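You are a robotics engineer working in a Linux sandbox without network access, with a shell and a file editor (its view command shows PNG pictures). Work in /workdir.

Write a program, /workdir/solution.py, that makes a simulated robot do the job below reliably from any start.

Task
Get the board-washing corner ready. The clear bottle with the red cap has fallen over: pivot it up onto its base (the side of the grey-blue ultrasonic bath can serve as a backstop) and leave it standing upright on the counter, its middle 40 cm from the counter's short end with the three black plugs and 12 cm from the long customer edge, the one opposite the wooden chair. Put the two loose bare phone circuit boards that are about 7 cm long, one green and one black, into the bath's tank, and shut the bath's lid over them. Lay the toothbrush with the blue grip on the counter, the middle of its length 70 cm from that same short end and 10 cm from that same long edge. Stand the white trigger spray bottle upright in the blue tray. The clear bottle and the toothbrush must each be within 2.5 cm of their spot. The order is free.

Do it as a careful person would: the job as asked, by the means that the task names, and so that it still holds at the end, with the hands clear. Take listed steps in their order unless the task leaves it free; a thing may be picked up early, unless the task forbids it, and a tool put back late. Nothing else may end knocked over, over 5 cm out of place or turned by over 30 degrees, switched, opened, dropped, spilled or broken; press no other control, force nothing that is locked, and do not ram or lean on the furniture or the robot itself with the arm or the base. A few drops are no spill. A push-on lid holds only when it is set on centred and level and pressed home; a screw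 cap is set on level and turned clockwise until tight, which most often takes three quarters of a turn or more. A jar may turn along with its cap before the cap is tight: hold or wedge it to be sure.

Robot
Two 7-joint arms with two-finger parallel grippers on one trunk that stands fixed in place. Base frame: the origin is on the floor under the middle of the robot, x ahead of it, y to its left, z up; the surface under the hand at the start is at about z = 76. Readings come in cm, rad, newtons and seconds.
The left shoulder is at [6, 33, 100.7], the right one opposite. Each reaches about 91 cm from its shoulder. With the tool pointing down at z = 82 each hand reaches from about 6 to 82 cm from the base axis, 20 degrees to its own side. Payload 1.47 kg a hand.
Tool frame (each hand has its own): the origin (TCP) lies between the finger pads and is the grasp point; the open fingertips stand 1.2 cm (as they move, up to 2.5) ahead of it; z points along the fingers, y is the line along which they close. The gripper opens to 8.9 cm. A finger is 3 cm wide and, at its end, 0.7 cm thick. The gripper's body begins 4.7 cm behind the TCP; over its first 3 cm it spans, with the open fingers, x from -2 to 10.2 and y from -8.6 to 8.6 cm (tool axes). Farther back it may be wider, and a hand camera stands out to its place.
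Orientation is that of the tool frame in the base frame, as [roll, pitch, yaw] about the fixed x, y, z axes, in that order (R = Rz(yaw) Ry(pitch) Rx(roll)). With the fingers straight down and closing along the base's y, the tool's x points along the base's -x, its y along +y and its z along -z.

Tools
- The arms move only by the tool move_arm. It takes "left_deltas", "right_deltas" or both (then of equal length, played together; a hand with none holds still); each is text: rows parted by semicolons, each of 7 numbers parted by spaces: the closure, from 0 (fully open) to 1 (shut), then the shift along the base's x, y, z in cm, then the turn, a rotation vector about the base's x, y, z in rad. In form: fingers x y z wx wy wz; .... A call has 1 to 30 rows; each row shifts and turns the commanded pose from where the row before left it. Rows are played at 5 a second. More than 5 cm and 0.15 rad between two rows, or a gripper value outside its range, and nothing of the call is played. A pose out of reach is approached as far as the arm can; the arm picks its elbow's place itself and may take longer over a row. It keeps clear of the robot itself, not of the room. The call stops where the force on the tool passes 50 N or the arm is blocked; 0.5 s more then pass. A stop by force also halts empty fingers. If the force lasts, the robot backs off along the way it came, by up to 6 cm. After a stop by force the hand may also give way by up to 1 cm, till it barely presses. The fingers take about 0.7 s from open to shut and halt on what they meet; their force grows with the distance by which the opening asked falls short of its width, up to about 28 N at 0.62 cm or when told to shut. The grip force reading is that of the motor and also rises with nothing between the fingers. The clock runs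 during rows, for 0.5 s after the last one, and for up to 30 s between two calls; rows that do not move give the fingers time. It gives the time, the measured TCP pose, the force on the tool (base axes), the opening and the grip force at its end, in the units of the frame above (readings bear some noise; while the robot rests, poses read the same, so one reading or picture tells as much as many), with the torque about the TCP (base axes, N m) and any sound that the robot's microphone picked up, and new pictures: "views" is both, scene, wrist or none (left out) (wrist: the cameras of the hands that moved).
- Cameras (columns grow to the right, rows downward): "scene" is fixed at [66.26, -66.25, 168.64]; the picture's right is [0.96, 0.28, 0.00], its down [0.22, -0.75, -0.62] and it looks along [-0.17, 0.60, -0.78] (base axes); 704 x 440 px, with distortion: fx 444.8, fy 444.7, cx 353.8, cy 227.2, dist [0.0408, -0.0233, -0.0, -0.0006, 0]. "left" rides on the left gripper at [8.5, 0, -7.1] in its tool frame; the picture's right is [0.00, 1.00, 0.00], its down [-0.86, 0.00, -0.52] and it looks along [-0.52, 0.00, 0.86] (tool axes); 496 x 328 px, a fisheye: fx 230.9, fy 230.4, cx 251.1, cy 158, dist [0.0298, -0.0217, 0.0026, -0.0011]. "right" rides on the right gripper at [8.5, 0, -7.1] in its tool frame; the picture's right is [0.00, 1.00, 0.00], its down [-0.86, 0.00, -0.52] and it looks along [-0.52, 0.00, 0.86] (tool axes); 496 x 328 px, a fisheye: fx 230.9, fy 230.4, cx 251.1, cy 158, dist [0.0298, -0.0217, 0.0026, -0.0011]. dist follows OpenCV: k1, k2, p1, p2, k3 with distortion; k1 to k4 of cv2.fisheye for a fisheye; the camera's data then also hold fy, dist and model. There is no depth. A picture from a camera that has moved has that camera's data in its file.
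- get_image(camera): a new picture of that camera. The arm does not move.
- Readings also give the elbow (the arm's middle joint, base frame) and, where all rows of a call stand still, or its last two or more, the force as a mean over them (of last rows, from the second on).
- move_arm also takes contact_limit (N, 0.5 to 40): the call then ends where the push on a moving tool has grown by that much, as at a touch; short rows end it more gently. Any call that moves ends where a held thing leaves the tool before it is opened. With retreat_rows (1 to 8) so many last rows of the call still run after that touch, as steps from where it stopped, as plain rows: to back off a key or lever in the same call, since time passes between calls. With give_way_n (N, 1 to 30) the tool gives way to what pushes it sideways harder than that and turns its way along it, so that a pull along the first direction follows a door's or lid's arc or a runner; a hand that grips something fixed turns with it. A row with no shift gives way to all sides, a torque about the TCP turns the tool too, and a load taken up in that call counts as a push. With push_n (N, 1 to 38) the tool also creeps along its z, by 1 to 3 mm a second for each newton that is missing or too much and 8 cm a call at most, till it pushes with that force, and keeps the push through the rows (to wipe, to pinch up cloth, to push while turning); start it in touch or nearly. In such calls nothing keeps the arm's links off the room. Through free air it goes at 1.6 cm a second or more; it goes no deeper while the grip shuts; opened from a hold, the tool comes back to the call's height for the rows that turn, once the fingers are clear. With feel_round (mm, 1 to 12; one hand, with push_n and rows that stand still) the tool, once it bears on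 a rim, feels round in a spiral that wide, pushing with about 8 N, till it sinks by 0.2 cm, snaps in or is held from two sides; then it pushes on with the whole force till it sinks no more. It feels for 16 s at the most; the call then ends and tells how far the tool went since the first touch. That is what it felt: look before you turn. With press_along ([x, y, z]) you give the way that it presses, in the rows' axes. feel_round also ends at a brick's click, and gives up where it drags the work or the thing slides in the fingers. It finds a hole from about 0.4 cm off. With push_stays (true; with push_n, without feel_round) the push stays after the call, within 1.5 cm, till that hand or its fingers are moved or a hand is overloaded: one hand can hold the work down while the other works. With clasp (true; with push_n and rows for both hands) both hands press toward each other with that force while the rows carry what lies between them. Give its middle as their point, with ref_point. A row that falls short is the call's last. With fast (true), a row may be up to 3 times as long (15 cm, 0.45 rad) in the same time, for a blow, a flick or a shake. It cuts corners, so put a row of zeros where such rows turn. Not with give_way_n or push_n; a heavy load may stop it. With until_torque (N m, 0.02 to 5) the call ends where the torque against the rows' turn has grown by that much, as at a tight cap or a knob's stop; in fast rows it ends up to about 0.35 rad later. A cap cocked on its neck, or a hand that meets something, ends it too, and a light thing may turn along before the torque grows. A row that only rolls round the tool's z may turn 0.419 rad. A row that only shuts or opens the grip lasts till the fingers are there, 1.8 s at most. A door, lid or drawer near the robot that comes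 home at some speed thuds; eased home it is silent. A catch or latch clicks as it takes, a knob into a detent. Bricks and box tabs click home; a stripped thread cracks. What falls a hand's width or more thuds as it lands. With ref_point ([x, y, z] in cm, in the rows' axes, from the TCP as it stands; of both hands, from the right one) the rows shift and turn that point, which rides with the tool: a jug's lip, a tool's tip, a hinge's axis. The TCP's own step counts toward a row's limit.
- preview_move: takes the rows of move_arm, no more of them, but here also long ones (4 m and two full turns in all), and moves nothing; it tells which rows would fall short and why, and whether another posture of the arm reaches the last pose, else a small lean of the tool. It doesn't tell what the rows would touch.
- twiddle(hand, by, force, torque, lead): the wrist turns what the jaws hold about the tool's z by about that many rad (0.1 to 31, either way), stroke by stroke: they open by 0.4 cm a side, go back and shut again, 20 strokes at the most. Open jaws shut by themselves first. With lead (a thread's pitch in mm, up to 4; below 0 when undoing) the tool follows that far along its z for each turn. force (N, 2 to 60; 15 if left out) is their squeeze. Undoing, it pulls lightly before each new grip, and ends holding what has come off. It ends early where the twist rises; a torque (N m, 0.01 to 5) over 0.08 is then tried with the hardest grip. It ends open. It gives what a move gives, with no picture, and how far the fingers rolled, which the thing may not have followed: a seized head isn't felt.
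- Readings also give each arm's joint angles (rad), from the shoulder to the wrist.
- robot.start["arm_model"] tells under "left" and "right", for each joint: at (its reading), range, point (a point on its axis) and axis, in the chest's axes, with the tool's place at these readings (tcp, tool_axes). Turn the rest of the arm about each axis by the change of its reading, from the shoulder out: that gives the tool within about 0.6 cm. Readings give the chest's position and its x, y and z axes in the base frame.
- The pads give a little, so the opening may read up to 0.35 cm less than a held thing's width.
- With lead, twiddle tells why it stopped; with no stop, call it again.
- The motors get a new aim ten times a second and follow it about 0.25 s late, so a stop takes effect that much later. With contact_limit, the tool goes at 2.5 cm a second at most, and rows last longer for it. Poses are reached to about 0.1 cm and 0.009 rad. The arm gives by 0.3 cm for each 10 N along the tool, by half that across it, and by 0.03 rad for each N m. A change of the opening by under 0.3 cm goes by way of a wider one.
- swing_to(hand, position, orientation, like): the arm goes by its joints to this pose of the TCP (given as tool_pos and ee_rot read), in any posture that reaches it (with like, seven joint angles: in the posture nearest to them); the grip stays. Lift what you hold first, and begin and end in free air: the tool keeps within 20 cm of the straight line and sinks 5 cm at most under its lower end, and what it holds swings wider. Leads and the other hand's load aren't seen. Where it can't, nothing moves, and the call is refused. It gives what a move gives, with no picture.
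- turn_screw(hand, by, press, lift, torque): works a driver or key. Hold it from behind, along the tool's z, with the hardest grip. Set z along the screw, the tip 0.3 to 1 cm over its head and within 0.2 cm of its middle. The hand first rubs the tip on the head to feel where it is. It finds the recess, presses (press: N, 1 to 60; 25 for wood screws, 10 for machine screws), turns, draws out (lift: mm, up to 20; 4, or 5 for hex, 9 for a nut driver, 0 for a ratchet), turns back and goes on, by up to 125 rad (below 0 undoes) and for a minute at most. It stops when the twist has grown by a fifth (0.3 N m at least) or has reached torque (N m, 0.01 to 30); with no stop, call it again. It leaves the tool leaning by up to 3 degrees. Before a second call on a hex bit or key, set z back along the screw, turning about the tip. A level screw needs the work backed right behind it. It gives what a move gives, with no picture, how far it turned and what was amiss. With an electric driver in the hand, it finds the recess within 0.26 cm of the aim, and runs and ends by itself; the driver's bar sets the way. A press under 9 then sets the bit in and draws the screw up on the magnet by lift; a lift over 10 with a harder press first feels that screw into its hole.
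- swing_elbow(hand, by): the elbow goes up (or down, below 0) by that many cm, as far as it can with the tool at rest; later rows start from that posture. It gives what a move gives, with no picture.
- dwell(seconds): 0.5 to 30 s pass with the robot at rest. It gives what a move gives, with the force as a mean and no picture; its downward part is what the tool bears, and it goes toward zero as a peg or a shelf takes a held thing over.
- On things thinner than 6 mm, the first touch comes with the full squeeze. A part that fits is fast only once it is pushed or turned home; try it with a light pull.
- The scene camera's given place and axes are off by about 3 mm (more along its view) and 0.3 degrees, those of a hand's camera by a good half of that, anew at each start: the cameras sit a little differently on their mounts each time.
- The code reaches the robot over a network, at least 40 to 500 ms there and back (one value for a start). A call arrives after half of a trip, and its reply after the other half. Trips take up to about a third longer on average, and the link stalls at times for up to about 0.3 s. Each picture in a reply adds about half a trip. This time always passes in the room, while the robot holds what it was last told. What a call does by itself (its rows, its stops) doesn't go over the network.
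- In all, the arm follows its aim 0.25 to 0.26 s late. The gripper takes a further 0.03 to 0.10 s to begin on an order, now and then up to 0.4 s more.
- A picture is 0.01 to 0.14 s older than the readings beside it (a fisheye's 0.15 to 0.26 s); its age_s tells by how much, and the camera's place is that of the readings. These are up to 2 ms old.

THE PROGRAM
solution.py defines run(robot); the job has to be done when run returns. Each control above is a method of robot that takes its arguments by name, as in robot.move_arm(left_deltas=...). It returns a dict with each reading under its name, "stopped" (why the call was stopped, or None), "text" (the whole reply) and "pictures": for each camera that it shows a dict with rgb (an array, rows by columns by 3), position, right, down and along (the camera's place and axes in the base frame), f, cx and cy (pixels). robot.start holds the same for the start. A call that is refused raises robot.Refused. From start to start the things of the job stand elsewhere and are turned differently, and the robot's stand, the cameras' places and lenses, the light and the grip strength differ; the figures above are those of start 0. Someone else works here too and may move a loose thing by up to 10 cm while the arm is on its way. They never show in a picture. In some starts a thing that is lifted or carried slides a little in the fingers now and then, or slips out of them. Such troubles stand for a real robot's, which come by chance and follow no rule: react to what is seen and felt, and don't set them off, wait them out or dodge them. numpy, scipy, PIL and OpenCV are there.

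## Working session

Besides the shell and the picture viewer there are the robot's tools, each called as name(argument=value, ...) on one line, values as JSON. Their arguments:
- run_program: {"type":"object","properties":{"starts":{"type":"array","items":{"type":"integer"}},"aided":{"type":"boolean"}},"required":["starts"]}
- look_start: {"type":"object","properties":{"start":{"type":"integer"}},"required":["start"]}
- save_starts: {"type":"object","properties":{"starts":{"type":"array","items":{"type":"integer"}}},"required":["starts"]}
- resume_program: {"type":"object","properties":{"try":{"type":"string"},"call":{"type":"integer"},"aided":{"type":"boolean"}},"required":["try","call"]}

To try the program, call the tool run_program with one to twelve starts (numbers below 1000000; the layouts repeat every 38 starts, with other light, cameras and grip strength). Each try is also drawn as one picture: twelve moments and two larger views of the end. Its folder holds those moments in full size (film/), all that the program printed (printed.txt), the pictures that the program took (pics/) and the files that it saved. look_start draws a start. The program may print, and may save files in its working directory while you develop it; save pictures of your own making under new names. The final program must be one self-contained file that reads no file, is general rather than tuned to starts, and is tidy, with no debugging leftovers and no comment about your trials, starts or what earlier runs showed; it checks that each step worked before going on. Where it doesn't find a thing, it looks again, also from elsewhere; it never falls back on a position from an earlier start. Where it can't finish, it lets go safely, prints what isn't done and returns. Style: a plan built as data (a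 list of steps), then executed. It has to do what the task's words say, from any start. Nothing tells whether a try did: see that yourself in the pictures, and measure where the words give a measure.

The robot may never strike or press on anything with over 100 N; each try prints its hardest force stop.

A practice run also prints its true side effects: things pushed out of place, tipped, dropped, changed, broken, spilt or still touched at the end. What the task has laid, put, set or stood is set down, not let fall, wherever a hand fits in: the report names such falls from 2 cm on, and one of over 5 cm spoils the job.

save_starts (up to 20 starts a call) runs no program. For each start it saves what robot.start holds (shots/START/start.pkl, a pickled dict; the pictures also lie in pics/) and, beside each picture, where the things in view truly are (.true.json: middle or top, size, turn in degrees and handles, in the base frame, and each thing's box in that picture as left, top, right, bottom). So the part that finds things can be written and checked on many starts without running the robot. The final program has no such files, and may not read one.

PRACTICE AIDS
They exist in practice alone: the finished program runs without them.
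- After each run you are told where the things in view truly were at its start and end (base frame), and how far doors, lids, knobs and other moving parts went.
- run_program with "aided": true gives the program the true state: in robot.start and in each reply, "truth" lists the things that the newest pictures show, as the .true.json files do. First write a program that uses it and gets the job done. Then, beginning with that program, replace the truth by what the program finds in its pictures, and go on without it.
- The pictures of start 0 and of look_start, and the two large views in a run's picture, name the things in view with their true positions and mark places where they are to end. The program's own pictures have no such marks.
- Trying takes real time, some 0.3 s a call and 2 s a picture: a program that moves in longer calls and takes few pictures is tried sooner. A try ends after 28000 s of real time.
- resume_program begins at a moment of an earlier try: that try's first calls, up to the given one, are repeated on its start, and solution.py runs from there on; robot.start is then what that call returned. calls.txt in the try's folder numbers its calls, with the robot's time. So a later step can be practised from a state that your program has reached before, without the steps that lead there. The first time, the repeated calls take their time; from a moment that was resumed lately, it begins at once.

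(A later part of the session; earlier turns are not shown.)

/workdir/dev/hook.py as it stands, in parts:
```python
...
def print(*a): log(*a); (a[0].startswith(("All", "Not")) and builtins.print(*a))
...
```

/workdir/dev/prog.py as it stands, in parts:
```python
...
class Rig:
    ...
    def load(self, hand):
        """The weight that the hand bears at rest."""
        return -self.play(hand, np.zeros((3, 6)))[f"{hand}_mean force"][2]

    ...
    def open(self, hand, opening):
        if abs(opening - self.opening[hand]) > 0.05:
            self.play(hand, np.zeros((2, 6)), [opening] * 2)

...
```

```bash
cd /workdir; cat dev/hook.py
```

```text
import sys, pickle, time, os
sys.path.insert(0, '/workdir/dev')
import world, types
np.set_printoptions(precision=2, suppress=True, linewidth=200)
_P = types.SimpleNamespace(**globals())
_S = dict(truth={}, fresh={}, n=0, calls=0, t0=time.time())
_call = Rig.call
import builtins
_LOG = open('log.txt', 'w', buffering=1)
def log(*a): builtins.print(*a, file=_LOG)
def print(*a): log(*a); (a[0].startswith(("All", "Not")) and builtins.print(*a))
def _take(reply):
    if reply.get('pictures'):
        T = world.keyed(reply.get('truth') or [])
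        _S['fresh'] = T; _S['truth'].update(T)
        pickle.dump(dict(pictures=reply['pictures'], truth=T, all=dict(_S['truth']), readings={k: v for k, v in reply.items() if k not in ('pictures', 'text', 'truth')}, things={k: tuple(v) for k, v in _S['job'].things.items()} if 'job' in _S else {}, doubts=dict(_S['job'].doubts) if 'job' in _S else {}, tag=_S.get('tag')), open('look%02d.pkl' % _S['n'], 'wb'))
        log('      [look %d]' % _S['n']); _S['n'] += 1
def call(self, control, **a):
    r = _call(self, control, **a); _S['calls'] += 1
    h = a.get('hand') or ('left' if 'left_deltas' in a else 'right')
    L = {**self.readings, **r}
    if control == 'preview_move':
        log('    #%d preview' % _S['calls'], r['text'][:200]); return r
    log('    #%d %s %s t%.0f' % (_S['calls'], control[:2], h[0], L['time_s']), L[h + '_tool_pos'], 'F', r.get(h + '_mean force', L[h + '_wrist_force']), 'q', np.round(L[h + '_joint angles'], 1), 'w', L[h + '_grip_width'], 'lim', a.get('contact_limit', ''), 'TOUCH' if 'as was asked' in (r['stopped'] or '') else r['stopped'] or '', [l[:160] for l in r['text'].split('\n') if not l.startswith(('left_', 'right_', 'time', 'chest', 'stopped in', 'truth', '{', '[', 'left joints', 'right joints', 'picture'))] or '')
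    _take(r); return r
Rig.call = call
_init = Job.__init__
def init(self, robot):
    _init(self, robot); _take(robot.start); _S['job'] = self
Job.__init__ = init
_attempt = attempt
def attempt(what, action):
    log('==', what, '(real %.0f s)' % (time.time() - _S['t0'])); _S['tag'] = what
    return _attempt(what, action)
def _true(name):
    F = dict(_S['truth'])
    F.pop('lid', None)
    if 'lid' in _S['fresh']: F['lid'] = _S['fresh']['lid']
    return world.poses(_P, F).get(name), any(world.NAMES.get(k) == name for k in _S['fresh'])
def _err(name, pose):
    true, fresh = _true(name)
    if true is None: return ''
    if name == 'bottle':
        d = pose.at((0, 0, 19)) - true.at((0, 0, 19)); y = 0 if pose.R[2, 2] > .9 else wrapped(heading(pose.R[:, 2]) - heading(true.R[:, 2]))
    elif name == 'counter':
        return 'err spots %s %s' % tuple(true.local(pose.at(s))[:2] - s[:2] for s in (BOTTLE_SPOT, BRUSH_SPOT))
    else:
        d = pose.p - true.p; y = wrapped(pose.yaw - true.yaw)
        if name == 'tray': y = (y + 90) % 180 - 90
        if pose.R[2, 2] * true.R[2, 2] < 0: y = 999
    bad = (np.linalg.norm(d[:2]) > 1.5 or abs(y) > 12) and fresh
    return 'err %s %.0f%s%s' % (d, y, '' if fresh else ' stale', ' BAD' if bad else '')
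def _wrap(f, label):
    def g(name, *a):
        t0 = time.time(); r = f(name, *a); s = r[0] if label == 'track' else r
        if label == 'track' and not r[1]: return r
        log('      %s %s' % (label, name), 'None' if not s else ('kept' if s.share == 0 else 'm%.2f sh%.2f d%.2f' % s[1:]) + ' %s %.0f ' % (s.pose.p, s.pose.yaw) + _err(name, s.pose), '%.1fs' % (time.time() - t0))
        return r
    return g
track, detect = _wrap(track, 'track'), _wrap(detect, 'detect')
_uit = uppermost_in_tank
def uppermost_in_tank(*a):
    r = _uit(*a); log('      tank', r); return r
_fc = find_counter
def find_counter(views):
    s = _fc(views); log('      counter', s and ('m%.2f sh%.2f d%.2f ' % s[1:] + _err('counter', s.pose))); return s

if 'only' in MODE: PLAN[:] = PLAN[-2:]
if 'front' in MODE: PLAN[:] = PLAN[:-2]
if MODE.startswith('slip'):
    _bring, _play = Job.bring, Rig.play
    _I = dict(done=set(), armed=None, rng=None)
    def bring(self, name, route, grip, trail):
        if _I['rng'] is None:
            _I['rng'] = np.random.default_rng(int(abs(self.things['sprayer' if 'sprayer' in self.things else 'bath'].p[:2] @ (977, 131))))
        key = name + str('tank' if route.legs['lift'].poses[0].p[2] > 95 and name in BOARDS else '')
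        if key not in _I['done'] and (MODE == 'slip' or any(w in name for w in MODE.split('-')[1:])):
            _I['done'].add(key)
            way = np.array([trail[-1].p] + [p.p for leg in ('lift', 'carry') for p in route.legs[leg].poses])
            total = np.linalg.norm(np.diff(way, axis=0), axis=1).sum(); first = np.linalg.norm(way[1] - way[0])
            _I['armed'] = [0.7 * first + _I['rng'].random() * (total - 0.7 * first), grip]
            if 'late' in MODE:
                ps = [trail[-1]] + [p for leg in ('lift', 'carry') for p in route.legs[leg].poses]
                total = sum(max(np.linalg.norm(a.offset(b)[0]), 4 * np.linalg.norm(a.offset(b)[1])) for a, b in zip(ps, ps[1:]))
                _I['armed'][0] = total - _I['rng'].uniform(1, 18)
            if 'near' in MODE and key.endswith('tank'): _I['armed'][0] = total - _I['rng'].uniform(2, 12)
            log('  INJECT', name, 'at %.1f of %.1f (lift %.1f)' % (_I['armed'][0], total, first))
        try: return _bring(self, name, route, grip, trail)
        finally: _I['armed'] = None
    def play(self, hand, steps, openings=None, **options):
        if _I['armed'] and not openings:
            left, grip = _I['armed']; run = np.cumsum(np.maximum(np.linalg.norm(np.array(steps)[:, :3], axis=1), 4 * ('late' in MODE) * np.linalg.norm(np.array(steps)[:, 3:], axis=1)))
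            if run[-1] < left: _I['armed'][0] -= run[-1]
            else:
                _I['armed'] = None; k = max(0, int(np.searchsorted(run, left)) - (0 if grip.weight else 2)); shut = self.opening[hand]
                steps = np.vstack([steps, np.zeros((3, 6))])[:min(30, k + 4)]
                wide = self.read(hand, 'grip_width') + 0.45
                r = _play(self, hand, steps, [shut] * k + [wide] * (len(steps) - k), **options)
                _play(self, hand, np.zeros((3, 6)), [shut] * 3)
                if not r['stopped']: r['stopped'] = 'injected: as was asked' if grip.weight else 'injected: the held thing left the tool'
                return r
        return _play(self, hand, steps, openings, **options)
    Job.bring, Rig.play = bring, play
if MODE.startswith('cord'):
    _bring2 = Job.bring
    _D = dict(done=set(), rng=None)
    def bring(self, name, route, grip, trail):
        if name in BOARDS and not _D['done'] and route.legs['lift'].poses[0].p[2] > 95:
            _D['done'].add(name); rig, hand = self.rig, route.hand
            rng = _D['rng'] = _D['rng'] or np.random.default_rng(int(abs(self.things[name].p[:2] @ (977, 131))))
            up = route.legs['lift'].poses[0]; c = (rng.uniform(29, 32.5), rng.uniform(-16, -12), 0); at = self.things['counter'].at(c)
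            log('  INJECT', name, 'over', np.round(c, 1))
            goal = Pose(np.array([*at[:2], up.p[2]]), turn(UP, rng.uniform(-30, 30)) @ up.R)
            self.carry(name, hand, grip, [up, goal, goal.raised(-5)])
            shut = rig.opening[hand]; rig.open(hand, 7.8); rig.open(hand, shut)
            raise Trouble('injected drop')
        return _bring2(self, name, route, grip, trail)
    Job.bring = bring
```

```bash
cd /workdir; grep -n '' runs/036_start254/log.txt | grep -v 'track \|detect \|preview' | sed 's/ q \[[^]]*\]//' | cut -c1-230 | awk '/== put the black/{f=1} f' | head -90
```

```text
83:== put the black board into the tank if it lies free (real 119 s)
84:put the black board into the tank if it lies free: no free way to handle the black board was found
85:== pivot the bottle up onto its base (real 119 s)
86:    #29 sw l t89 [25.93, 59.98, 118.01] F [-1.1, -0.3, -0.6] w 8.86 lim   
87:    #30 sw r t92 [30.77, 12.67, 114.06] F [0.7, 0.1, 0.3] w 8.92 lim   
88:    #31 mo r t95 [30.76, 12.67, 114.05] F [-0.05, 0.07, 0.26] w 6.38 lim   
89:    #32 mo r t98 [34.87, 20.23, 87.81] F [0.2, -0.3, -0.4] w 6.38 lim   
90:    #33 mo r t99 [34.87, 20.23, 87.86] F [0.01, -0.02, 0.19] w 6.38 lim   
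91:      [look 6]
98:    #35 mo r t101 [34.75, 20.1, 87.82] F [-0.6, -1.0, 0.2] w 6.38 lim   
99:    #36 mo r t106 [38.39, 19.8, 79.66] F [-0.5, -0.7, -0.7] w 6.38 lim 3  
100:    #37 mo r t108 [38.41, 19.88, 79.75] F [0.06, 0.04, 0.95] w 3.41 lim   
101:    #38 mo r t110 [36.47, 19.33, 82.12] F [0.1, 0.8, 0.3] w 3.41 lim   
102:    #39 mo r t112 [36.47, 19.34, 82.12] F [0.55, -0.1, -0.06] w 3.41 lim   
103:    #40 mo r t113 [35.91, 19.15, 85.04] F [-0.2, 0.4, -1.1] w 3.41 lim   
104:    #41 mo r t114 [35.92, 19.13, 85.03] F [-0.45, 0.08, -1.04] w 3.41 lim   
105:    #42 mo r t116 [36.14, 19.53, 87.42] F [0.0, 0.3, 0.1] w 3.41 lim   
106:    #43 mo r t117 [36.14, 19.51, 87.42] F [-0.65, 0.11, 0.26] w 3.41 lim   
107:    #44 mo r t119 [37.12, 19.84, 89.59] F [-0.7, 0.7, -0.8] w 3.41 lim   
108:    #45 mo r t120 [37.15, 19.81, 89.62] F [0.3, -0.14, -0.07] w 3.41 lim   
109:    #46 mo r t122 [38.28, 20.22, 91.49] F [0.9, -0.3, -0.4] w 3.41 lim   
110:    #47 mo r t123 [38.29, 20.22, 91.49] F [0.29, -0.09, -0.14] w 3.41 lim   
111:    #48 mo r t125 [39.93, 19.8, 93.0] F [1.7, -0.1, 1.8] w 3.41 lim   
112:    #49 mo r t126 [39.93, 19.79, 93.0] F [0.25, 1.39, 2.25] w 3.41 lim   
113:    #50 mo r t128 [41.72, 19.22, 94.12] F [0.1, -0.4, 0.3] w 3.41 lim   
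114:    #51 mo r t129 [41.73, 19.22, 94.12] F [0.24, -0.45, -0.05] w 3.41 lim   
115:    #52 mo r t131 [43.97, 17.55, 94.98] F [0.0, -0.1, -2.5] w 3.41 lim   
116:    #53 mo r t132 [43.96, 17.58, 94.98] F [0.11, -0.06, -2.43] w 3.41 lim   
117:    #54 mo r t134 [46.06, 15.72, 95.38] F [1.1, 0.1, 3.5] w 3.41 lim   
118:    #55 mo r t135 [46.05, 15.72, 95.38] F [0.13, 0.06, 2.88] w 3.41 lim   
119:    #56 mo r t137 [47.16, 12.78, 95.37] F [1.9, 1.9, 5.5] w 3.41 lim   
120:    #57 mo r t138 [47.16, 12.78, 95.37] F [1.59, 0.82, 5.65] w 3.41 lim   
121:    #58 mo r t139 [47.1, 11.24, 95.22] F [2.1, 1.0, 8.8] w 3.41 lim   
122:    #59 mo r t141 [47.1, 11.23, 95.22] F [2.19, 1.11, 9.36] w 3.41 lim   
123:    #60 mo r t143 [47.11, 11.23, 95.22] F [-0.1, 0.09, -0.07] w 6.39 lim   
124:    #61 mo r t145 [46.75, 11.28, 101.56] F [0.4, 0.1, 0.1] w 6.39 lim   
125:    #62 mo r t146 [46.74, 11.28, 101.54] F [-0.03, -0.04, 0.16] w 6.39 lim   
126:      [look 7]
132:    #63 mo r t149 [41.18, 5.3, 113.91] F [0.4, 0.3, -0.2] w 6.39 lim   
133:    #64 sw r t152 [25.99, -60.01, 117.95] F [-0.7, -0.5, -0.3] w 6.39 lim   
134:    #65 mo l t157 [41.86, 12.34, 113.88] F [-0.4, -0.3, -0.1] w 8.86 lim   
135:    #66 mo l t158 [41.85, 12.38, 113.88] F [0.1, -0.09, 0.11] w 8.86 lim   
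136:      [look 8]
144:== stand the bottle clear of the boards (real 224 s)
145:    #67 mo l t160 [41.85, 12.38, 113.88] F [0.15, 0.17, -0.21] w 6.41 lim   
146:    #68 mo l t162 [47.02, 12.01, 104.79] F [-0.3, 1.2, 0.3] w 6.41 lim   
147:    #69 mo l t163 [46.98, 11.92, 104.83] F [0.27, 0.25, 0.15] w 6.41 lim   
148:      [look 9]
156:    #71 mo l t165 [47.18, 11.83, 104.62] F [-0.3, -1.3, -0.2] w 6.41 lim   
157:    #72 mo l t170 [47.28, 11.86, 95.54] F [0.3, -0.6, 0.5] w 6.41 lim 3  
158:    #73 mo l t172 [47.29, 11.87, 95.54] F [0.08, 0.17, 0.11] w 3.42 lim   
159:    #74 mo l t174 [47.16, 11.99, 96.55] F [-0.5, -0.4, -2.7] w 3.42 lim   
160:    #75 mo l t175 [47.16, 12.0, 96.55] F [0.04, -0.06, -2.7] w 3.42 lim   
161:    #76 mo l t179 [40.01, 7.74, 96.53] F [0.7, -0.1, -2.1] w 3.42 lim 1.8199999999999998  
162:    #77 mo l t180 [40.02, 7.74, 96.54] F [-0.16, 0.23, -2.38] w 3.42 lim   
163:    #78 mo l t182 [40.02, 7.74, 96.54] F [0.09, -0.19, -2.58] w 3.42 lim   
164:      [look 10]
169:    #79 mo l t183 [39.98, 7.84, 96.21] F [0.1, 0.5, -3.1] w 3.42 lim 3.5  
170:    #80 mo l t185 [40.05, 7.8, 95.54] F [0.0, 0.1, -2.5] w 3.42 lim 3.5 TOUCH 
171:    #81 mo l t186 [40.05, 7.79, 95.54] F [-0.01, 0.05, -0.36] w 6.41 lim   
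172:    #82 mo l t188 [40.07, 7.82, 101.68] F [-0.1, -0.7, 0.0] w 6.41 lim   
173:    #83 mo l t189 [40.07, 7.82, 101.67] F [-0.29, -0.19, 0.26] w 6.41 lim   
174:      [look 11]
180:== put the green board into the tank (real 267 s)
181:    #84 mo l t193 [39.85, 7.89, 113.92] F [-0.7, -0.3, -0.1] w 6.41 lim   
182:    #85 sw l t195 [57.94, 36.14, 114.02] F [0.5, 0.2, -0.9] w 6.41 lim   
183:    #86 mo l t196 [57.88, 36.21, 113.97] F [0.11, 0.1, -0.05] w 6.02 lim   
184:    #87 mo l t199 [62.73, 36.48, 87.54] F [-0.8, 0.8, 0.0] w 6.02 lim   
185:    #88 mo l t200 [62.73, 36.49, 87.55] F [0.17, 0.02, -0.02] w 6.02 lim   
186:      [look 12]
194:    #90 mo l t203 [62.68, 36.6, 87.54] F [-0.2, -0.5, -0.3] w 6.02 lim   
195:    #91 mo l t204 [62.65, 36.52, 87.57] F [-0.03, 0.17, 0.06] w 0.0 lim   
196:    #92 mo l t208 [60.0, 38.08, 80.02] F [-0.5, -0.1, -0.1] w 0.0 lim 3  
197:    #93 mo l t210 [60.1, 38.04, 79.49] F [-0.2, 0.4, 1.6] w 0.0 lim 3 TOUCH 
198:    #94 mo l t211 [59.95, 37.9, 79.25] F [0.2, 0.3, 1.9] w 0.0 lim 12 TOUCH 
199:    #95 mo l t213 [62.66, 36.39, 87.69] F [-0.4, 1.2, 0.3] w 0.0 lim   
200:    #96 mo l t215 [62.67, 36.39, 87.7] F [-0.12, -0.12, 0.14] w 8.86 lim   
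201:    #97 mo l t216 [62.67, 36.39, 87.71] F [-0.15, 0.16, 0.09] w 8.86 lim   
202:      [look 13]
209:== put the green board into the tank (real 307 s)
210:    #98 mo l t218 [62.67, 36.4, 87.7] F [-0.1, -0.05, 0.02] w 5.99 lim   
211:    #99 mo l t220 [62.54, 36.37, 87.52] F [-0.5, -0.9, 0.1] w 5.99 lim   
212:    #100 mo l t221 [62.55, 36.37, 87.53] F [-0.12, -0.16, 0.08] w 5.99 lim   
213:      [look 14]
221:    #102 mo l t223 [62.57, 36.32, 87.61] F [0.6, -0.7, 0.9] w 5.99 lim   
222:    #103 mo l t225 [62.54, 36.36, 87.53] F [0.14, 0.04, -0.03] w 0.0 lim   
223:    #104 mo l t229 [59.77, 37.99, 80.16] F [0.0, 0.5, -0.3] w 0.0 lim 3  
224:    #105 mo l t231 [59.88, 37.86, 79.11] F [-0.9, 0.5, 0.7] w 0.0 lim 3 TOUCH 
225:    #106 mo l t238 [44.23, 38.27, 79.09] F [-0.3, 0.2, -0.5] w 0.0 lim 12  
226:    #107 mo l t240 [46.74, 36.63, 87.54] F [0.0, 0.0, -0.9] w 0.0 lim   
```

```bash
cd /workdir; grep -n '' runs/036_start254/log.txt | grep -v 'preview' | sed 's/ q \[[^]]*\]//' | awk -F: '$1>228' | grep -n '==\|left the tool\|INJECT\|board: \|tank: \|tank ' | cut -c1-230
```

```text
9:237:== put the green board into the tank (real 345 s)
26:255:    #120 mo l t272 [56.0, 38.42, 95.31] F [0.3, -0.9, -0.2] w 5.95 lim  stopped in row 20 (left hand): the held thing left the tool; the commanded pose is now the measured one 
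30:259:put the green board into the tank: the left arm stopped in row 20 (left hand): the held thing left the tool; the commanded pose is now the measured one
31:260:== put the green board into the tank (real 397 s)
101:331:== put the black board into the tank (real 482 s)
117:348:    #160 mo l t366 [42.95, 24.47, 91.55] F [0.2, -0.7, 0.6] w 6.45 lim  stopped in row 16 (left hand): the held thing left the tool; the commanded pose is now the measured one ['heard: thud']
121:352:put the black board into the tank: the left arm stopped in row 16 (left hand): the held thing left the tool; the commanded pose is now the measured one
122:353:== put the black board into the tank (real 514 s)
149:381:    #176 mo l t403 [47.18, 24.14, 100.26] F [0.7, 1.4, -1.1] w 6.33 lim  stopped in row 4 (left hand): the held thing left the tool; the commanded pose is now the measured one ['heard: thud']
153:385:put the black board into the tank: the left arm stopped in row 4 (left hand): the held thing left the tool; the commanded pose is now the measured one
154:386:== put the black board into the tank (real 556 s)
202:435:== stand the bottle on its spot (real 624 s)
236:470:== shut the lid (real 668 s)
238:472:== inspect the work (real 668 s)
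251:485:== put the green board into the tank if it lies free (real 681 s)
285:520:== shut the lid (real 737 s)
309:544:== inspect the work (real 765 s)
319:554:== draw the arms back (real 775 s)
```

```bash
cd /workdir; sed -n '237,435p;485,545p' runs/036_start254/log.txt | grep -v 'preview' | grep -v 'track \(bath\|bottle\|tray\|sprayer\|brush\)\|detect \(bottle\|tray\|sprayer\|brush\)'| sed 's/ q \[[^]]*\]//; s/; the commanded pose is now the measured one//' | cut -c1-170
```

```text
== put the green board into the tank (real 345 s)
    #110 mo l t248 [46.82, 36.66, 113.99] F [0.1, -1.0, 0.4] w 8.88 lim   
    #111 sw l t252 [55.69, 38.74, 114.04] F [-0.5, 0.1, -0.1] w 8.88 lim   
    #112 mo l t253 [55.68, 38.75, 114.02] F [0.03, -0.08, 0.18] w 8.58 lim   
    #113 mo l t256 [55.7, 38.99, 86.2] F [-0.2, -0.3, 0.6] w 8.58 lim   
    #114 mo l t257 [55.71, 39.0, 86.23] F [-0.01, -0.26, 0.12] w 8.58 lim   
      [look 16]
      track green board m0.25 sh1.00 d0.47 [56.52 38.52 76.  ] -73 err [ 0.02 -0.28  0.  ] 1 0.5s
      track black board kept [42.48 24.6  76.  ] -79 err [0.08 0.2  0.  ] 0 0.0s
    #116 mo l t259 [55.94, 38.32, 86.4] F [-0.9, -0.7, 0.2] w 8.58 lim   
    #117 mo l t263 [55.99, 38.05, 78.45] F [-0.1, 0.5, 0.1] w 8.58 lim 3  
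    #118 mo l t265 [56.06, 38.29, 77.36] F [-0.3, 0.1, 0.8] w 8.58 lim 3 TOUCH 
    #119 mo l t268 [56.02, 38.23, 77.83] F [-0.28, 0.55, 2.97] w 7.2 lim   
    #120 mo l t272 [56.0, 38.42, 95.31] F [0.3, -0.9, -0.2] w 5.95 lim  stopped in row 20 (left hand): the held thing left the tool 
    #121 mo l t274 [55.97, 38.44, 95.24] F [0.04, -0.09, 0.13] w 5.95 lim   
    #122 mo l t276 [55.97, 38.45, 95.24] F [-0.21, -0.07, 0.15] w 8.56 lim   
    #123 mo l t277 [55.93, 38.37, 100.23] F [0.4, -0.2, 0.2] w 8.56 lim   
put the green board into the tank: the left arm stopped in row 20 (left hand): the held thing left the tool
== put the green board into the tank (real 397 s)
    #124 mo l t278 [55.93, 38.37, 100.22] F [0.13, -0.09, -0.27] w 8.84 lim   
    #125 mo l t284 [51.4, 38.57, 113.93] F [-0.1, 0.1, 0.2] w 8.84 lim   
    #126 mo l t285 [51.41, 38.56, 113.91] F [-0.33, 0.15, -0.1] w 8.84 lim   
      [look 17]
      detect green board m0.29 sh1.00 d0.77 [57.4  37.08 76.  ] -86 err [-0.2   0.08  0.  ] -0 1.7s
      track black board kept [42.48 24.6  76.  ] -79 err [0.08 0.2  0.  ] 0 0.0s
    #127 mo l t289 [51.41, 38.56, 113.92] F [-0.1, -0.15, 0.01] w 8.55 lim   
    #128 mo l t295 [56.88, 37.09, 86.32] F [0.5, -0.4, 0.4] w 8.55 lim   
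    #129 mo l t296 [56.9, 37.12, 86.31] F [-0.1, 0.32, -0.21] w 8.55 lim   
      [look 18]
      track green board m0.23 sh1.00 d0.47 [57.64 36.68 76.  ] -86 err [ 0.04 -0.32  0.  ] -0 0.7s
      track black board kept [42.48 24.6  76.  ] -79 err [0.08 0.2  0.  ] 0 0.0s
    #130 mo l t300 [56.99, 37.3, 114.19] F [1.5, 0.0, -0.4] w 8.55 lim   
    #131 sw l t304 [57.2, 36.64, 114.04] F [0.3, -0.1, 0.2] w 8.55 lim   
    #132 mo l t307 [57.24, 36.61, 86.48] F [0.1, 0.4, 0.5] w 8.55 lim   
    #133 mo l t308 [57.26, 36.61, 86.53] F [0.24, 0.03, 0.12] w 8.55 lim   
      [look 19]
      track green board m0.27 sh1.00 d0.46 [57.48 37.   76.  ] -85 err [-0.12  0.    0.  ] 1 0.7s
      track black board kept [42.48 24.6  76.  ] -79 err [0.08 0.2  0.  ] 0 0.0s
    #134 mo l t313 [57.32, 36.61, 113.98] F [0.0, -0.3, -0.2] w 8.55 lim   
    #135 sw l t315 [55.31, 36.88, 114.02] F [-0.2, 0.2, 0.3] w 8.55 lim   
    #136 mo l t318 [55.36, 36.85, 86.2] F [0.0, -0.8, 0.2] w 8.55 lim   
    #137 mo l t319 [55.38, 36.83, 86.24] F [0.02, -0.1, -0.3] w 8.55 lim   
      [look 20]
      track green board m0.25 sh1.00 d0.44 [57.56 37.   76.  ] -86 err [-0.04  0.    0.  ] -0 0.7s
      track black board kept [42.48 24.6  76.  ] -79 err [0.08 0.2  0.  ] 0 0.0s
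    #139 mo l t321 [55.4, 36.8, 86.45] F [-0.8, 0.1, 0.3] w 8.55 lim   
    #140 mo l t325 [57.56, 36.92, 78.63] F [0.2, 0.6, 0.1] w 8.55 lim 3  
    #141 mo l t328 [57.81, 37.01, 77.69] F [-0.9, 0.2, 0.3] w 8.55 lim 3 TOUCH 
    #142 mo l t330 [57.74, 37.04, 78.16] F [-0.01, -0.33, 3.02] w 7.2 lim   
    #143 mo l t331 [57.64, 36.96, 78.65] F [0.2, 0.4, -0.5] w 7.2 lim   
    #144 mo l t333 [48.15, 35.82, 79.04] F [0.7, 0.5, -0.9] w 7.2 lim   
    #145 mo l t334 [48.15, 35.82, 79.04] F [-0.13, -0.23, -0.18] w 7.2 lim   
      [look 21]
      track black board kept [42.48 24.6  76.  ] -79 err [0.08 0.2  0.  ] 0 0.0s
    #146 mo l t336 [48.15, 35.81, 78.18] F [0.2, -0.8, -0.4] w 7.2 lim 3.5  
    #147 mo l t337 [48.15, 35.82, 78.17] F [0.0, 0.7, -0.9] w 7.2 lim 3.5 TOUCH 
    #148 mo l t338 [48.16, 35.83, 78.16] F [-0.01, -0.13, 0.04] w 8.54 lim   
    #149 mo l t340 [48.19, 35.86, 83.63] F [-0.3, 0.8, 0.3] w 8.54 lim   
    #150 mo l t341 [48.17, 35.86, 83.61] F [-0.08, -0.24, -0.05] w 8.54 lim   
      [look 22]
      track green board m0.24 sh1.00 d0.43 [48.06 35.74 76.  ] -88 err [-0.04 -0.06  0.  ] -0 0.6s
      track black board kept [42.48 24.6  76.  ] -79 err [0.08 0.2  0.  ] 0 0.0s
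== put the black board into the tank (real 482 s)
    #151 mo l t345 [48.29, 35.88, 113.91] F [-0.9, 0.1, 0.3] w 8.54 lim   
    #152 sw l t348 [43.07, 24.71, 113.96] F [0.0, 0.1, 0.2] w 8.54 lim   
    #153 mo l t351 [43.09, 24.59, 86.46] F [-0.5, 0.4, 0.5] w 8.54 lim   
    #154 mo l t352 [43.1, 24.59, 86.48] F [-0.05, -0.13, 0.39] w 8.54 lim   
      [look 23]
      track green board kept [48.06 35.74 76.  ] -88 err [-0.04 -0.06  0.  ] -0 0.1s
      track black board m0.23 sh1.00 d0.47 [42.32 24.36 76.  ] -80 err [-0.08 -0.04  0.  ] -1 0.6s
    #156 mo l t354 [42.84, 24.49, 86.34] F [-0.8, -0.4, 0.5] w 8.54 lim   
    #157 mo l t358 [42.86, 24.61, 78.35] F [-0.7, 0.5, -0.5] w 8.54 lim 3  
    #158 mo l t360 [43.05, 24.49, 77.39] F [-1.0, 0.4, 1.1] w 8.54 lim 3 TOUCH 
    #159 mo l t362 [43.04, 24.51, 77.84] F [-0.71, -1.07, 6.13] w 7.2 lim   
    #160 mo l t366 [42.95, 24.47, 91.55] F [0.2, -0.7, 0.6] w 6.45 lim  stopped in row 16 (left hand): the held thing left the tool ['heard: thud']
    #161 mo l t368 [42.94, 24.49, 91.54] F [0.11, -0.23, -0.1] w 5.98 lim   
    #162 mo l t370 [42.94, 24.49, 91.53] F [-0.07, 0.06, 0.11] w 8.59 lim   
    #163 mo l t371 [42.85, 24.46, 96.54] F [-0.2, 0.8, 0.3] w 8.59 lim   
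put the black board into the tank: the left arm stopped in row 16 (left hand): the held thing left the tool
== put the black board into the tank (real 514 s)
    #164 mo l t372 [42.85, 24.45, 96.53] F [0.01, 0.04, -0.09] w 8.88 lim   
    #165 mo l t375 [37.34, 24.43, 113.9] F [0.1, -0.7, -0.1] w 8.88 lim   
    #166 mo l t376 [37.36, 24.44, 113.88] F [-0.11, 0.17, -0.17] w 8.88 lim   
      [look 24]
      track green board kept [48.06 35.74 76.  ] -88 err [-0.04 -0.06  0.  ] -0 0.0s
      detect black board m0.23 sh1.00 d0.77 [41.88 25.16 76.  ] -76 err [-0.22  0.06  0.  ] -1 2.8s
    #167 mo l t380 [37.36, 24.44, 113.88] F [0.12, 0.06, -0.13] w 8.57 lim   
    #168 mo l t383 [42.48, 25.24, 86.61] F [-0.2, -0.9, 0.4] w 8.57 lim   
    #169 mo l t384 [42.49, 25.27, 86.62] F [0.03, -0.13, -0.19] w 8.57 lim   
      [look 25]
      track green board m0.27 sh1.00 d0.47 [47.82 35.66 76.  ] -87 err [-0.28 -0.14  0.  ] 1 0.8s
      track black board m0.20 sh1.00 d0.47 [42.04 25.   76.  ] -77 err [-0.06 -0.1   0.  ] -2 0.6s
    #171 mo l t387 [42.57, 25.24, 86.38] F [-0.1, 0.4, -0.4] w 8.57 lim   
    #172 mo l t392 [42.56, 24.95, 78.31] F [0.4, 0.5, 0.0] w 8.57 lim 3  
    #173 mo l t394 [42.78, 25.23, 77.6] F [-2.5, 3.2, 11.4] w 7.9 lim 3 TOUCH 
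    #174 mo l t396 [42.75, 25.19, 77.82] F [-0.66, 1.49, 7.43] w 7.24 lim   
    #175 mo l t402 [42.48, 25.2, 100.25] F [0.7, -1.5, 0.2] w 7.24 lim   
    #176 mo l t403 [47.18, 24.14, 100.26] F [0.7, 1.4, -1.1] w 6.33 lim  stopped in row 4 (left hand): the held thing left the tool ['heard: thud']
    #177 mo l t405 [47.09, 24.14, 100.3] F [-0.13, -0.27, -0.02] w 5.97 lim   
    #178 mo l t406 [47.09, 24.14, 100.3] F [-0.02, -0.3, -0.13] w 8.55 lim   
    #179 mo l t408 [47.02, 24.13, 105.34] F [-0.4, -0.2, -0.3] w 8.55 lim   
put the black board into the tank: the left arm stopped in row 4 (left hand): the held thing left the tool
== put the black board into the tank (real 556 s)
    #180 mo l t409 [47.02, 24.13, 105.33] F [-0.04, -0.01, -0.21] w 8.89 lim   
    #181 mo l t411 [49.99, 24.03, 114.02] F [-0.5, -0.4, -0.5] w 8.89 lim   
    #182 mo l t412 [49.98, 24.06, 114.02] F [0.13, 0.17, 0.05] w 8.89 lim   
      [look 26]
      track green board kept [47.82 35.66 76.  ] -87 err [-0.28 -0.14  0.  ] 1 0.0s
      detect black board m0.25 sh1.00 d0.80 [43.72 26.68 76.  ] -142 err [-0.28  0.08  0.  ] 0 2.7s
    #183 mo l t417 [49.98, 24.06, 114.02] F [-0.03, 0.26, -0.14] w 8.56 lim   
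    #184 mo l t420 [44.15, 26.36, 86.23] F [0.5, -0.3, 0.4] w 8.56 lim   
    #185 mo l t421 [44.16, 26.37, 86.26] F [0.03, -0.11, 0.04] w 8.56 lim   
      [look 27]
      track green board kept [47.82 35.66 76.  ] -87 err [-0.28 -0.14  0.  ] 1 0.0s
      track black board m0.23 sh1.00 d0.46 [43.96 26.68 76.  ] -142 err [-0.04  0.08  0.  ] 0 0.7s
    #187 mo l t423 [44.28, 26.21, 86.36] F [0.8, 0.4, 0.4] w 8.56 lim   
    #188 mo l t427 [44.47, 25.93, 78.38] F [0.4, -0.1, -0.3] w 8.56 lim 3  
    #189 mo l t430 [44.51, 26.13, 77.63] F [-2.3, 0.7, 8.1] w 7.81 lim 3 TOUCH 
    #190 mo l t432 [44.37, 26.07, 77.84] F [-0.79, -1.55, 4.21] w 7.19 lim   
    #191 mo l t437 [44.32, 26.43, 100.18] F [-0.6, 0.4, -0.2] w 7.19 lim   
    #192 mo l t440 [64.04, 20.18, 101.25] F [-0.5, -0.2, -0.8] w 7.19 lim   
    #193 mo l t441 [64.04, 20.19, 101.26] F [0.22, -0.08, -0.36] w 7.19 lim   
      [look 28]
      track green board kept [47.82 35.66 76.  ] -87 err [-0.28 -0.14  0.  ] 1 0.0s
    #194 mo l t450 [64.05, 20.26, 83.45] F [1.5, 0.1, 3.6] w 7.19 lim 3.5  
    #195 mo l t452 [64.06, 20.21, 83.34] F [-0.1, -0.7, 0.6] w 7.19 lim 3.5 TOUCH 
    #196 mo l t453 [64.05, 20.21, 83.34] F [-0.07, 0.01, 0.11] w 8.53 lim   
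    #197 mo l t456 [64.0, 20.24, 101.22] F [-0.3, -0.2, -0.5] w 8.53 lim   
    #198 mo l t458 [64.01, 20.24, 101.21] F [0.09, 0.16, 0.05] w 8.53 lim   
      [look 29]
      track green board kept [47.82 35.66 76.  ] -87 err [-0.28 -0.14  0.  ] 1 0.0s
== stand the bottle on its spot (real 624 s)
== put the green board into the tank if it lies free (real 681 s)
    #221 sw r t503 [25.91, -60.12, 118.01] F [0.3, 0.0, 0.9] w 8.88 lim   
    #222 mo l t504 [26.0, 60.0, 117.97] F [0.09, -0.05, 0.13] w 8.5 lim   
    #223 mo l t508 [48.22, 35.57, 86.3] F [0.5, -0.6, -0.2] w 8.5 lim   
    #224 mo l t509 [48.23, 35.57, 86.31] F [0.19, -0.09, -0.02] w 8.5 lim   
      [look 34]
      track green board m0.27 sh1.00 d0.46 [47.98 35.82 76.  ] -88 err [-0.12  0.02  0.  ] -0 0.8s
    #226 mo l t512 [48.57, 35.97, 86.35] F [0.8, 0.3, -0.1] w 8.5 lim   
    #227 mo l t516 [48.7, 35.83, 78.48] F [0.0, 0.2, 0.5] w 8.5 lim 3  
    #228 mo l t518 [48.68, 35.84, 77.38] F [0.5, -0.4, 0.5] w 8.5 lim 3 TOUCH 
    #229 mo l t520 [48.76, 35.84, 77.83] F [0.86, -0.73, 3.94] w 7.2 lim   
    #230 mo l t526 [48.39, 35.8, 100.21] F [-0.1, 1.3, 0.0] w 7.2 lim   
    #231 mo l t529 [64.47, 20.01, 101.13] F [-0.1, 0.2, -0.9] w 7.2 lim   
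    #232 mo l t530 [64.45, 20.01, 101.13] F [-0.51, 0.13, 0.22] w 7.2 lim   
      [look 35]
    #233 mo l t540 [64.28, 19.95, 83.5] F [0.1, 0.0, 0.1] w 7.2 lim 3.5 TOUCH 
    #234 mo l t541 [64.28, 19.94, 83.5] F [0.1, 0.06, 0.13] w 8.52 lim   
    #235 mo l t544 [64.24, 20.03, 101.1] F [-0.9, 0.2, 0.1] w 8.52 lim   
    #236 mo l t545 [64.24, 20.03, 101.07] F [0.19, -0.05, 0.08] w 8.52 lim   
      [look 36]
== shut the lid (real 737 s)
    #237 mo l t548 [64.24, 20.03, 101.08] F [0.09, 0.24, -0.19] w 8.9 lim   
    #238 mo l t549 [63.55, 20.03, 103.14] F [-0.4, 0.0, 0.6] w 8.9 lim   
    #239 mo l t550 [63.55, 20.04, 103.1] F [-0.33, -0.02, -0.22] w 8.9 lim   
      [look 37]
    #240 mo l t553 [56.78, 21.62, 113.94] F [-0.3, 0.7, -0.8] w 8.9 lim   
    #241 sw l t555 [47.82, 19.8, 113.92] F [0.0, 0.8, -0.6] w 8.9 lim   
    #242 mo l t556 [47.82, 19.79, 113.95] F [-0.15, -0.05, 0.01] w 8.39 lim   
    #243 mo l t558 [47.89, 19.62, 101.14] F [0.2, 1.0, 0.2] w 8.39 lim   
    #244 mo l t568 [65.16, 20.03, 91.32] F [-0.6, 0.6, 0.0] w 8.39 lim 12  
    #245 mo l t570 [66.16, 20.09, 88.79] F [0.4, -0.5, 0.3] w 8.39 lim 12  
    #246 mo l t572 [66.29, 20.09, 88.32] F [-0.1, -0.6, -0.1] w 8.39 lim 5 TOUCH ['heard: thud']
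    #247 mo l t573 [61.88, 20.01, 95.94] F [0.3, 0.8, 0.0] w 8.39 lim   
    #248 mo l t574 [61.9, 19.99, 95.94] F [-0.29, 0.22, 0.06] w 8.39 lim   
      [look 38]
== inspect the work (real 765 s)
    #249 mo l t577 [56.54, 21.45, 114.21] F [0.3, 0.8, -0.1] w 8.39 lim   
```

```bash
cd /workdir; python3 - <<'E'
import pickle
for n in (16,17,23,24,25,26,27,28,29,35,36,37):
    d=pickle.load(open(f'runs/036_start254/look{n:02d}.pkl','rb'))
    print(n,{k:{a:b for a,b in v.items() if a in('middle','top','turn','size','name','tilt')} for k,v in d['truth'].items() if 'board' in k or k in ('green','black')})
print(d['truth'].keys())
E
ls runs/036_start254/pics | head; tail -5 runs/036_start254/calls.txt; cat dev/world.py | head -40
```

```text
16 {'corroded green phone board': {'name': 'corroded green phone board', 'size': [7.2, 4.4, 0.3], 'tilt': 0}, 'corroded black phone board': {'name': 'corroded black phone board', 'size': [7.2, 4.4, 0.3], 'tilt': 0}, 'board brush': {'name': 'board brush', 'size': [19.0, 1.5, 1.7], 'tilt': 0}}
17 {'corroded green phone board': {'name': 'corroded green phone board', 'size': [7.2, 4.4, 0.3], 'tilt': 0}, 'corroded black phone board': {'name': 'corroded black phone board', 'size': [7.2, 4.4, 0.3], 'tilt': 0}, 'board brush': {'name': 'board brush', 'size': [19.0, 1.5, 1.7], 'tilt': 0}}
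23 {'corroded green phone board': {'name': 'corroded green phone board', 'size': [7.2, 4.4, 0.3], 'tilt': 0}, 'corroded black phone board': {'name': 'corroded black phone board', 'size': [7.2, 4.4, 0.3], 'tilt': 0}, 'board brush': {'name': 'board brush', 'size': [19.0, 1.5, 1.7], 'tilt': 0}}
24 {'corroded green phone board': {'name': 'corroded green phone board', 'size': [7.2, 4.4, 0.3], 'tilt': 0}, 'corroded black phone board': {'name': 'corroded black phone board', 'size': [7.2, 4.4, 0.3], 'tilt': 0}, 'board brush': {'name': 'board brush', 'size': [19.0, 1.5, 1.7], 'tilt': 0}}
25 {'corroded green phone board': {'name': 'corroded green phone board', 'size': [7.2, 4.4, 0.3], 'tilt': 0}, 'corroded black phone board': {'name': 'corroded black phone board', 'size': [7.2, 4.4, 0.3], 'tilt': 0}, 'board brush': {'name': 'board brush', 'size': [19.0, 1.5, 1.7], 'tilt': 0}}
26 {'corroded green phone board': {'name': 'corroded green phone board', 'size': [7.2, 4.4, 0.3], 'tilt': 0}, 'corroded black phone board': {'name': 'corroded black phone board', 'size': [7.2, 4.4, 0.3], 'tilt': 180}, 'board brush': {'name': 'board brush', 'size': [19.0, 1.5, 1.7], 'tilt': 0}}
27 {'corroded green phone board': {'name': 'corroded green phone board', 'size': [7.2, 4.4, 0.3], 'tilt': 0}, 'corroded black phone board': {'name': 'corroded black phone board', 'size': [7.2, 4.4, 0.3], 'tilt': 180}, 'board brush': {'name': 'board brush', 'size': [19.0, 1.5, 1.7], 'tilt': 0}}
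28 {'corroded green phone board': {'name': 'corroded green phone board', 'size': [7.2, 4.4, 0.3], 'tilt': 0}, 'corroded black phone board': {'name': 'corroded black phone board', 'size': [7.2, 4.4, 0.3], 'tilt': 176}, 'board brush': {'name': 'board brush', 'size': [19.0, 1.5, 1.7], 'tilt': 0}}
29 {'corroded green phone board': {'name': 'corroded green phone board', 'size': [7.2, 4.4, 0.3], 'tilt': 0}, 'corroded black phone board': {'name': 'corroded black phone board', 'size': [7.2, 4.4, 0.3], 'tilt': 180}, 'board brush': {'name': 'board brush', 'size': [19.0, 1.5, 1.7], 'tilt': 0}}
35 {'corroded green phone board': {'name': 'corroded green phone board', 'size': [7.2, 4.4, 0.3], 'tilt': 0}, 'corroded black phone board': {'name': 'corroded black phone board', 'size': [7.2, 4.4, 0.3], 'tilt': 180}, 'board brush': {'name': 'board brush', 'size': [19.0, 1.5, 1.7], 'tilt': 0}}
36 {'corroded green phone board': {'name': 'corroded green phone board', 'size': [7.2, 4.4, 0.3], 'tilt': 0}, 'corroded black phone board': {'name': 'corroded black phone board', 'size': [7.2, 4.4, 0.3], 'tilt': 180}, 'board brush': {'name': 'board brush', 'size': [19.0, 1.5, 1.7], 'tilt': 0}}
37 {'corroded green phone board': {'name': 'corroded green phone board', 'size': [7.2, 4.4, 0.3], 'tilt': 0}, 'corroded black phone board': {'name': 'corroded black phone board', 'size': [7.2, 4.4, 0.3], 'tilt': 180}, 'board brush': {'name': 'board brush', 'size': [19.0, 1.5, 1.7], 'tilt': 0}}
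dict_keys(['bath fluid bottle', 'customer side_top', 'corroded green phone board', 'ultrasonic tank_top', 'corroded black phone board', 'bath lid', 'board brush', 'alcohol spray', 'blue parts tray_top', 'bath start key', 'ultrasonic bath', 'lid', 'battery charger cord', 'ultrasonic bath plug', 'alcohol spray trigger', 'battery charger plug'])
000_left.json
000_left.png
000_right.json
000_right.png
000_scene.json
000_scene.png
006_left.json
006_left.png
006_scene.json
006_scene.png
249 577.0 s move_arm
250 579.2 s swing_to
251 584.1 s move_arm
252 585.2 s move_arm
253 587.9 s swing_to
"""truth -> poses"""
import json,pickle,numpy as np
NAMES={'corroded green phone board':'green board','corroded black phone board':'black board','board brush':'brush','alcohol spray':'sprayer','blue parts tray':'tray','bath fluid bottle':'bottle'}
def keyed(things):
    return {t['name']+('_top' if 'top' in t else ''):t for t in things}
def start_truth(s):
    T={}
    for c in ('scene','left','right'):
        T.update(keyed(json.load(open(f'/workdir/shots/{s}/pics/000_{c}.true.json'))['things']))
    return T
def poses(P,T):
    W={}
    if 'customer side_top' in T:
        t=T['customer side_top']; yaw=P.wrapped(t['yaw']-90)
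        if abs(yaw)>90: yaw=P.wrapped(yaw+180)
        W['counter']=P.level(P.level(t['top'],yaw).at((-12.5,80,0)),yaw)
    if 'ultrasonic tank_top' in T:
        t=T['ultrasonic tank_top']; yaw=P.wrapped(t['yaw']-90)
        if abs(yaw)>90: yaw=P.wrapped(yaw+180)
        W['bath']=P.level(t['top'],yaw)
    elif 'counter' in W: W['bath']=P.level(W['counter'].at((33.5,-32,0)),W['counter'].yaw)
    for k,n in NAMES.items():
        if k not in T: continue
        t=T[k]; c=np.array(t['centre'],float); pose=P.level(c,t['yaw'])
        if n=='sprayer':
            pose=P.level(pose.at((.45,0,0)),t['yaw'])
            if t['tilt']>15: continue
        if 'board' in n:
            if c[2]>78: pose=pose.raised(c[2]-76.15)
            if t['tilt']>90: pose=P.Pose(pose.p,pose.R@P.turn(P.X,180))
        if n=='bottle':
            if t['tilt']<20: pose=P.level(T['lid']['centre'] if 'lid' in T and T['lid']['centre'][2]>90 else c,0)
            elif 'lid' in T:
                cap=np.array(T['lid']['centre'],float); a=P.unit(cap-c); R=P.turn(P.UP,P.heading(a))@P.turn(P.Y,90-np.degrees(np.arcsin(a[2])))
                pose=P.Pose(cap-a*P.CAP_HEIGHT,R)
            else: continue
        W[n]=pose
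    return W
```

```bash
cd /workdir; python3 - <<'E'
import pickle
for n in (16,17,23,24,25,26,27,28,29,35,36,37):
    d=pickle.load(open(f'runs/036_start254/look{n:02d}.pkl','rb'))
    print(n,[(k[9:14],v['centre'],v['yaw'],v['tilt']) for k,v in d['truth'].items() if 'phone board' in k])
print(d['truth']['ultrasonic tank_top'])
E
```

```text
16 [('green', [56.5, 38.8, 76.1], -74.0, 0), ('black', [42.4, 24.4, 76.1], -79.0, 0)]
17 [('green', [57.6, 37.0, 76.1], -86.0, 0), ('black', [42.4, 24.4, 76.1], -79.0, 0)]
23 [('green', [48.1, 35.8, 76.1], -88.0, 0), ('black', [42.4, 24.4, 76.1], -79.0, 0)]
24 [('green', [48.1, 35.8, 76.1], -88.0, 0), ('black', [42.1, 25.1, 76.1], -75.0, 0)]
25 [('green', [48.1, 35.8, 76.1], -88.0, 0), ('black', [42.1, 25.1, 76.1], -75.0, 0)]
26 [('green', [48.1, 35.8, 76.1], -88.0, 0), ('black', [44.0, 26.6, 76.1], -143.0, 180)]
27 [('green', [48.1, 35.8, 76.1], -88.0, 0), ('black', [44.0, 26.6, 76.1], -143.0, 180)]
28 [('green', [48.1, 35.8, 76.1], -88.0, 0), ('black', [63.4, 20.2, 99.4], -88.0, 176)]
29 [('green', [48.1, 35.8, 76.1], -88.0, 0), ('black', [63.5, 20.2, 81.5], -88.0, 180)]
35 [('green', [63.7, 20.0, 99.4], -89.0, 0), ('black', [63.5, 20.2, 81.5], -88.0, 180)]
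36 [('green', [63.6, 19.9, 81.8], -90.0, 0), ('black', [63.5, 20.2, 81.5], -88.0, 180)]
37 [('green', [63.6, 19.9, 81.8], -90.0, 0), ('black', [63.5, 20.2, 81.5], -88.0, 180)]
{'name': 'ultrasonic tank', 'top': [63.5, 20.0, 81.3], 'size': [12.4, 7.0], 'yaw': 90.0}
```

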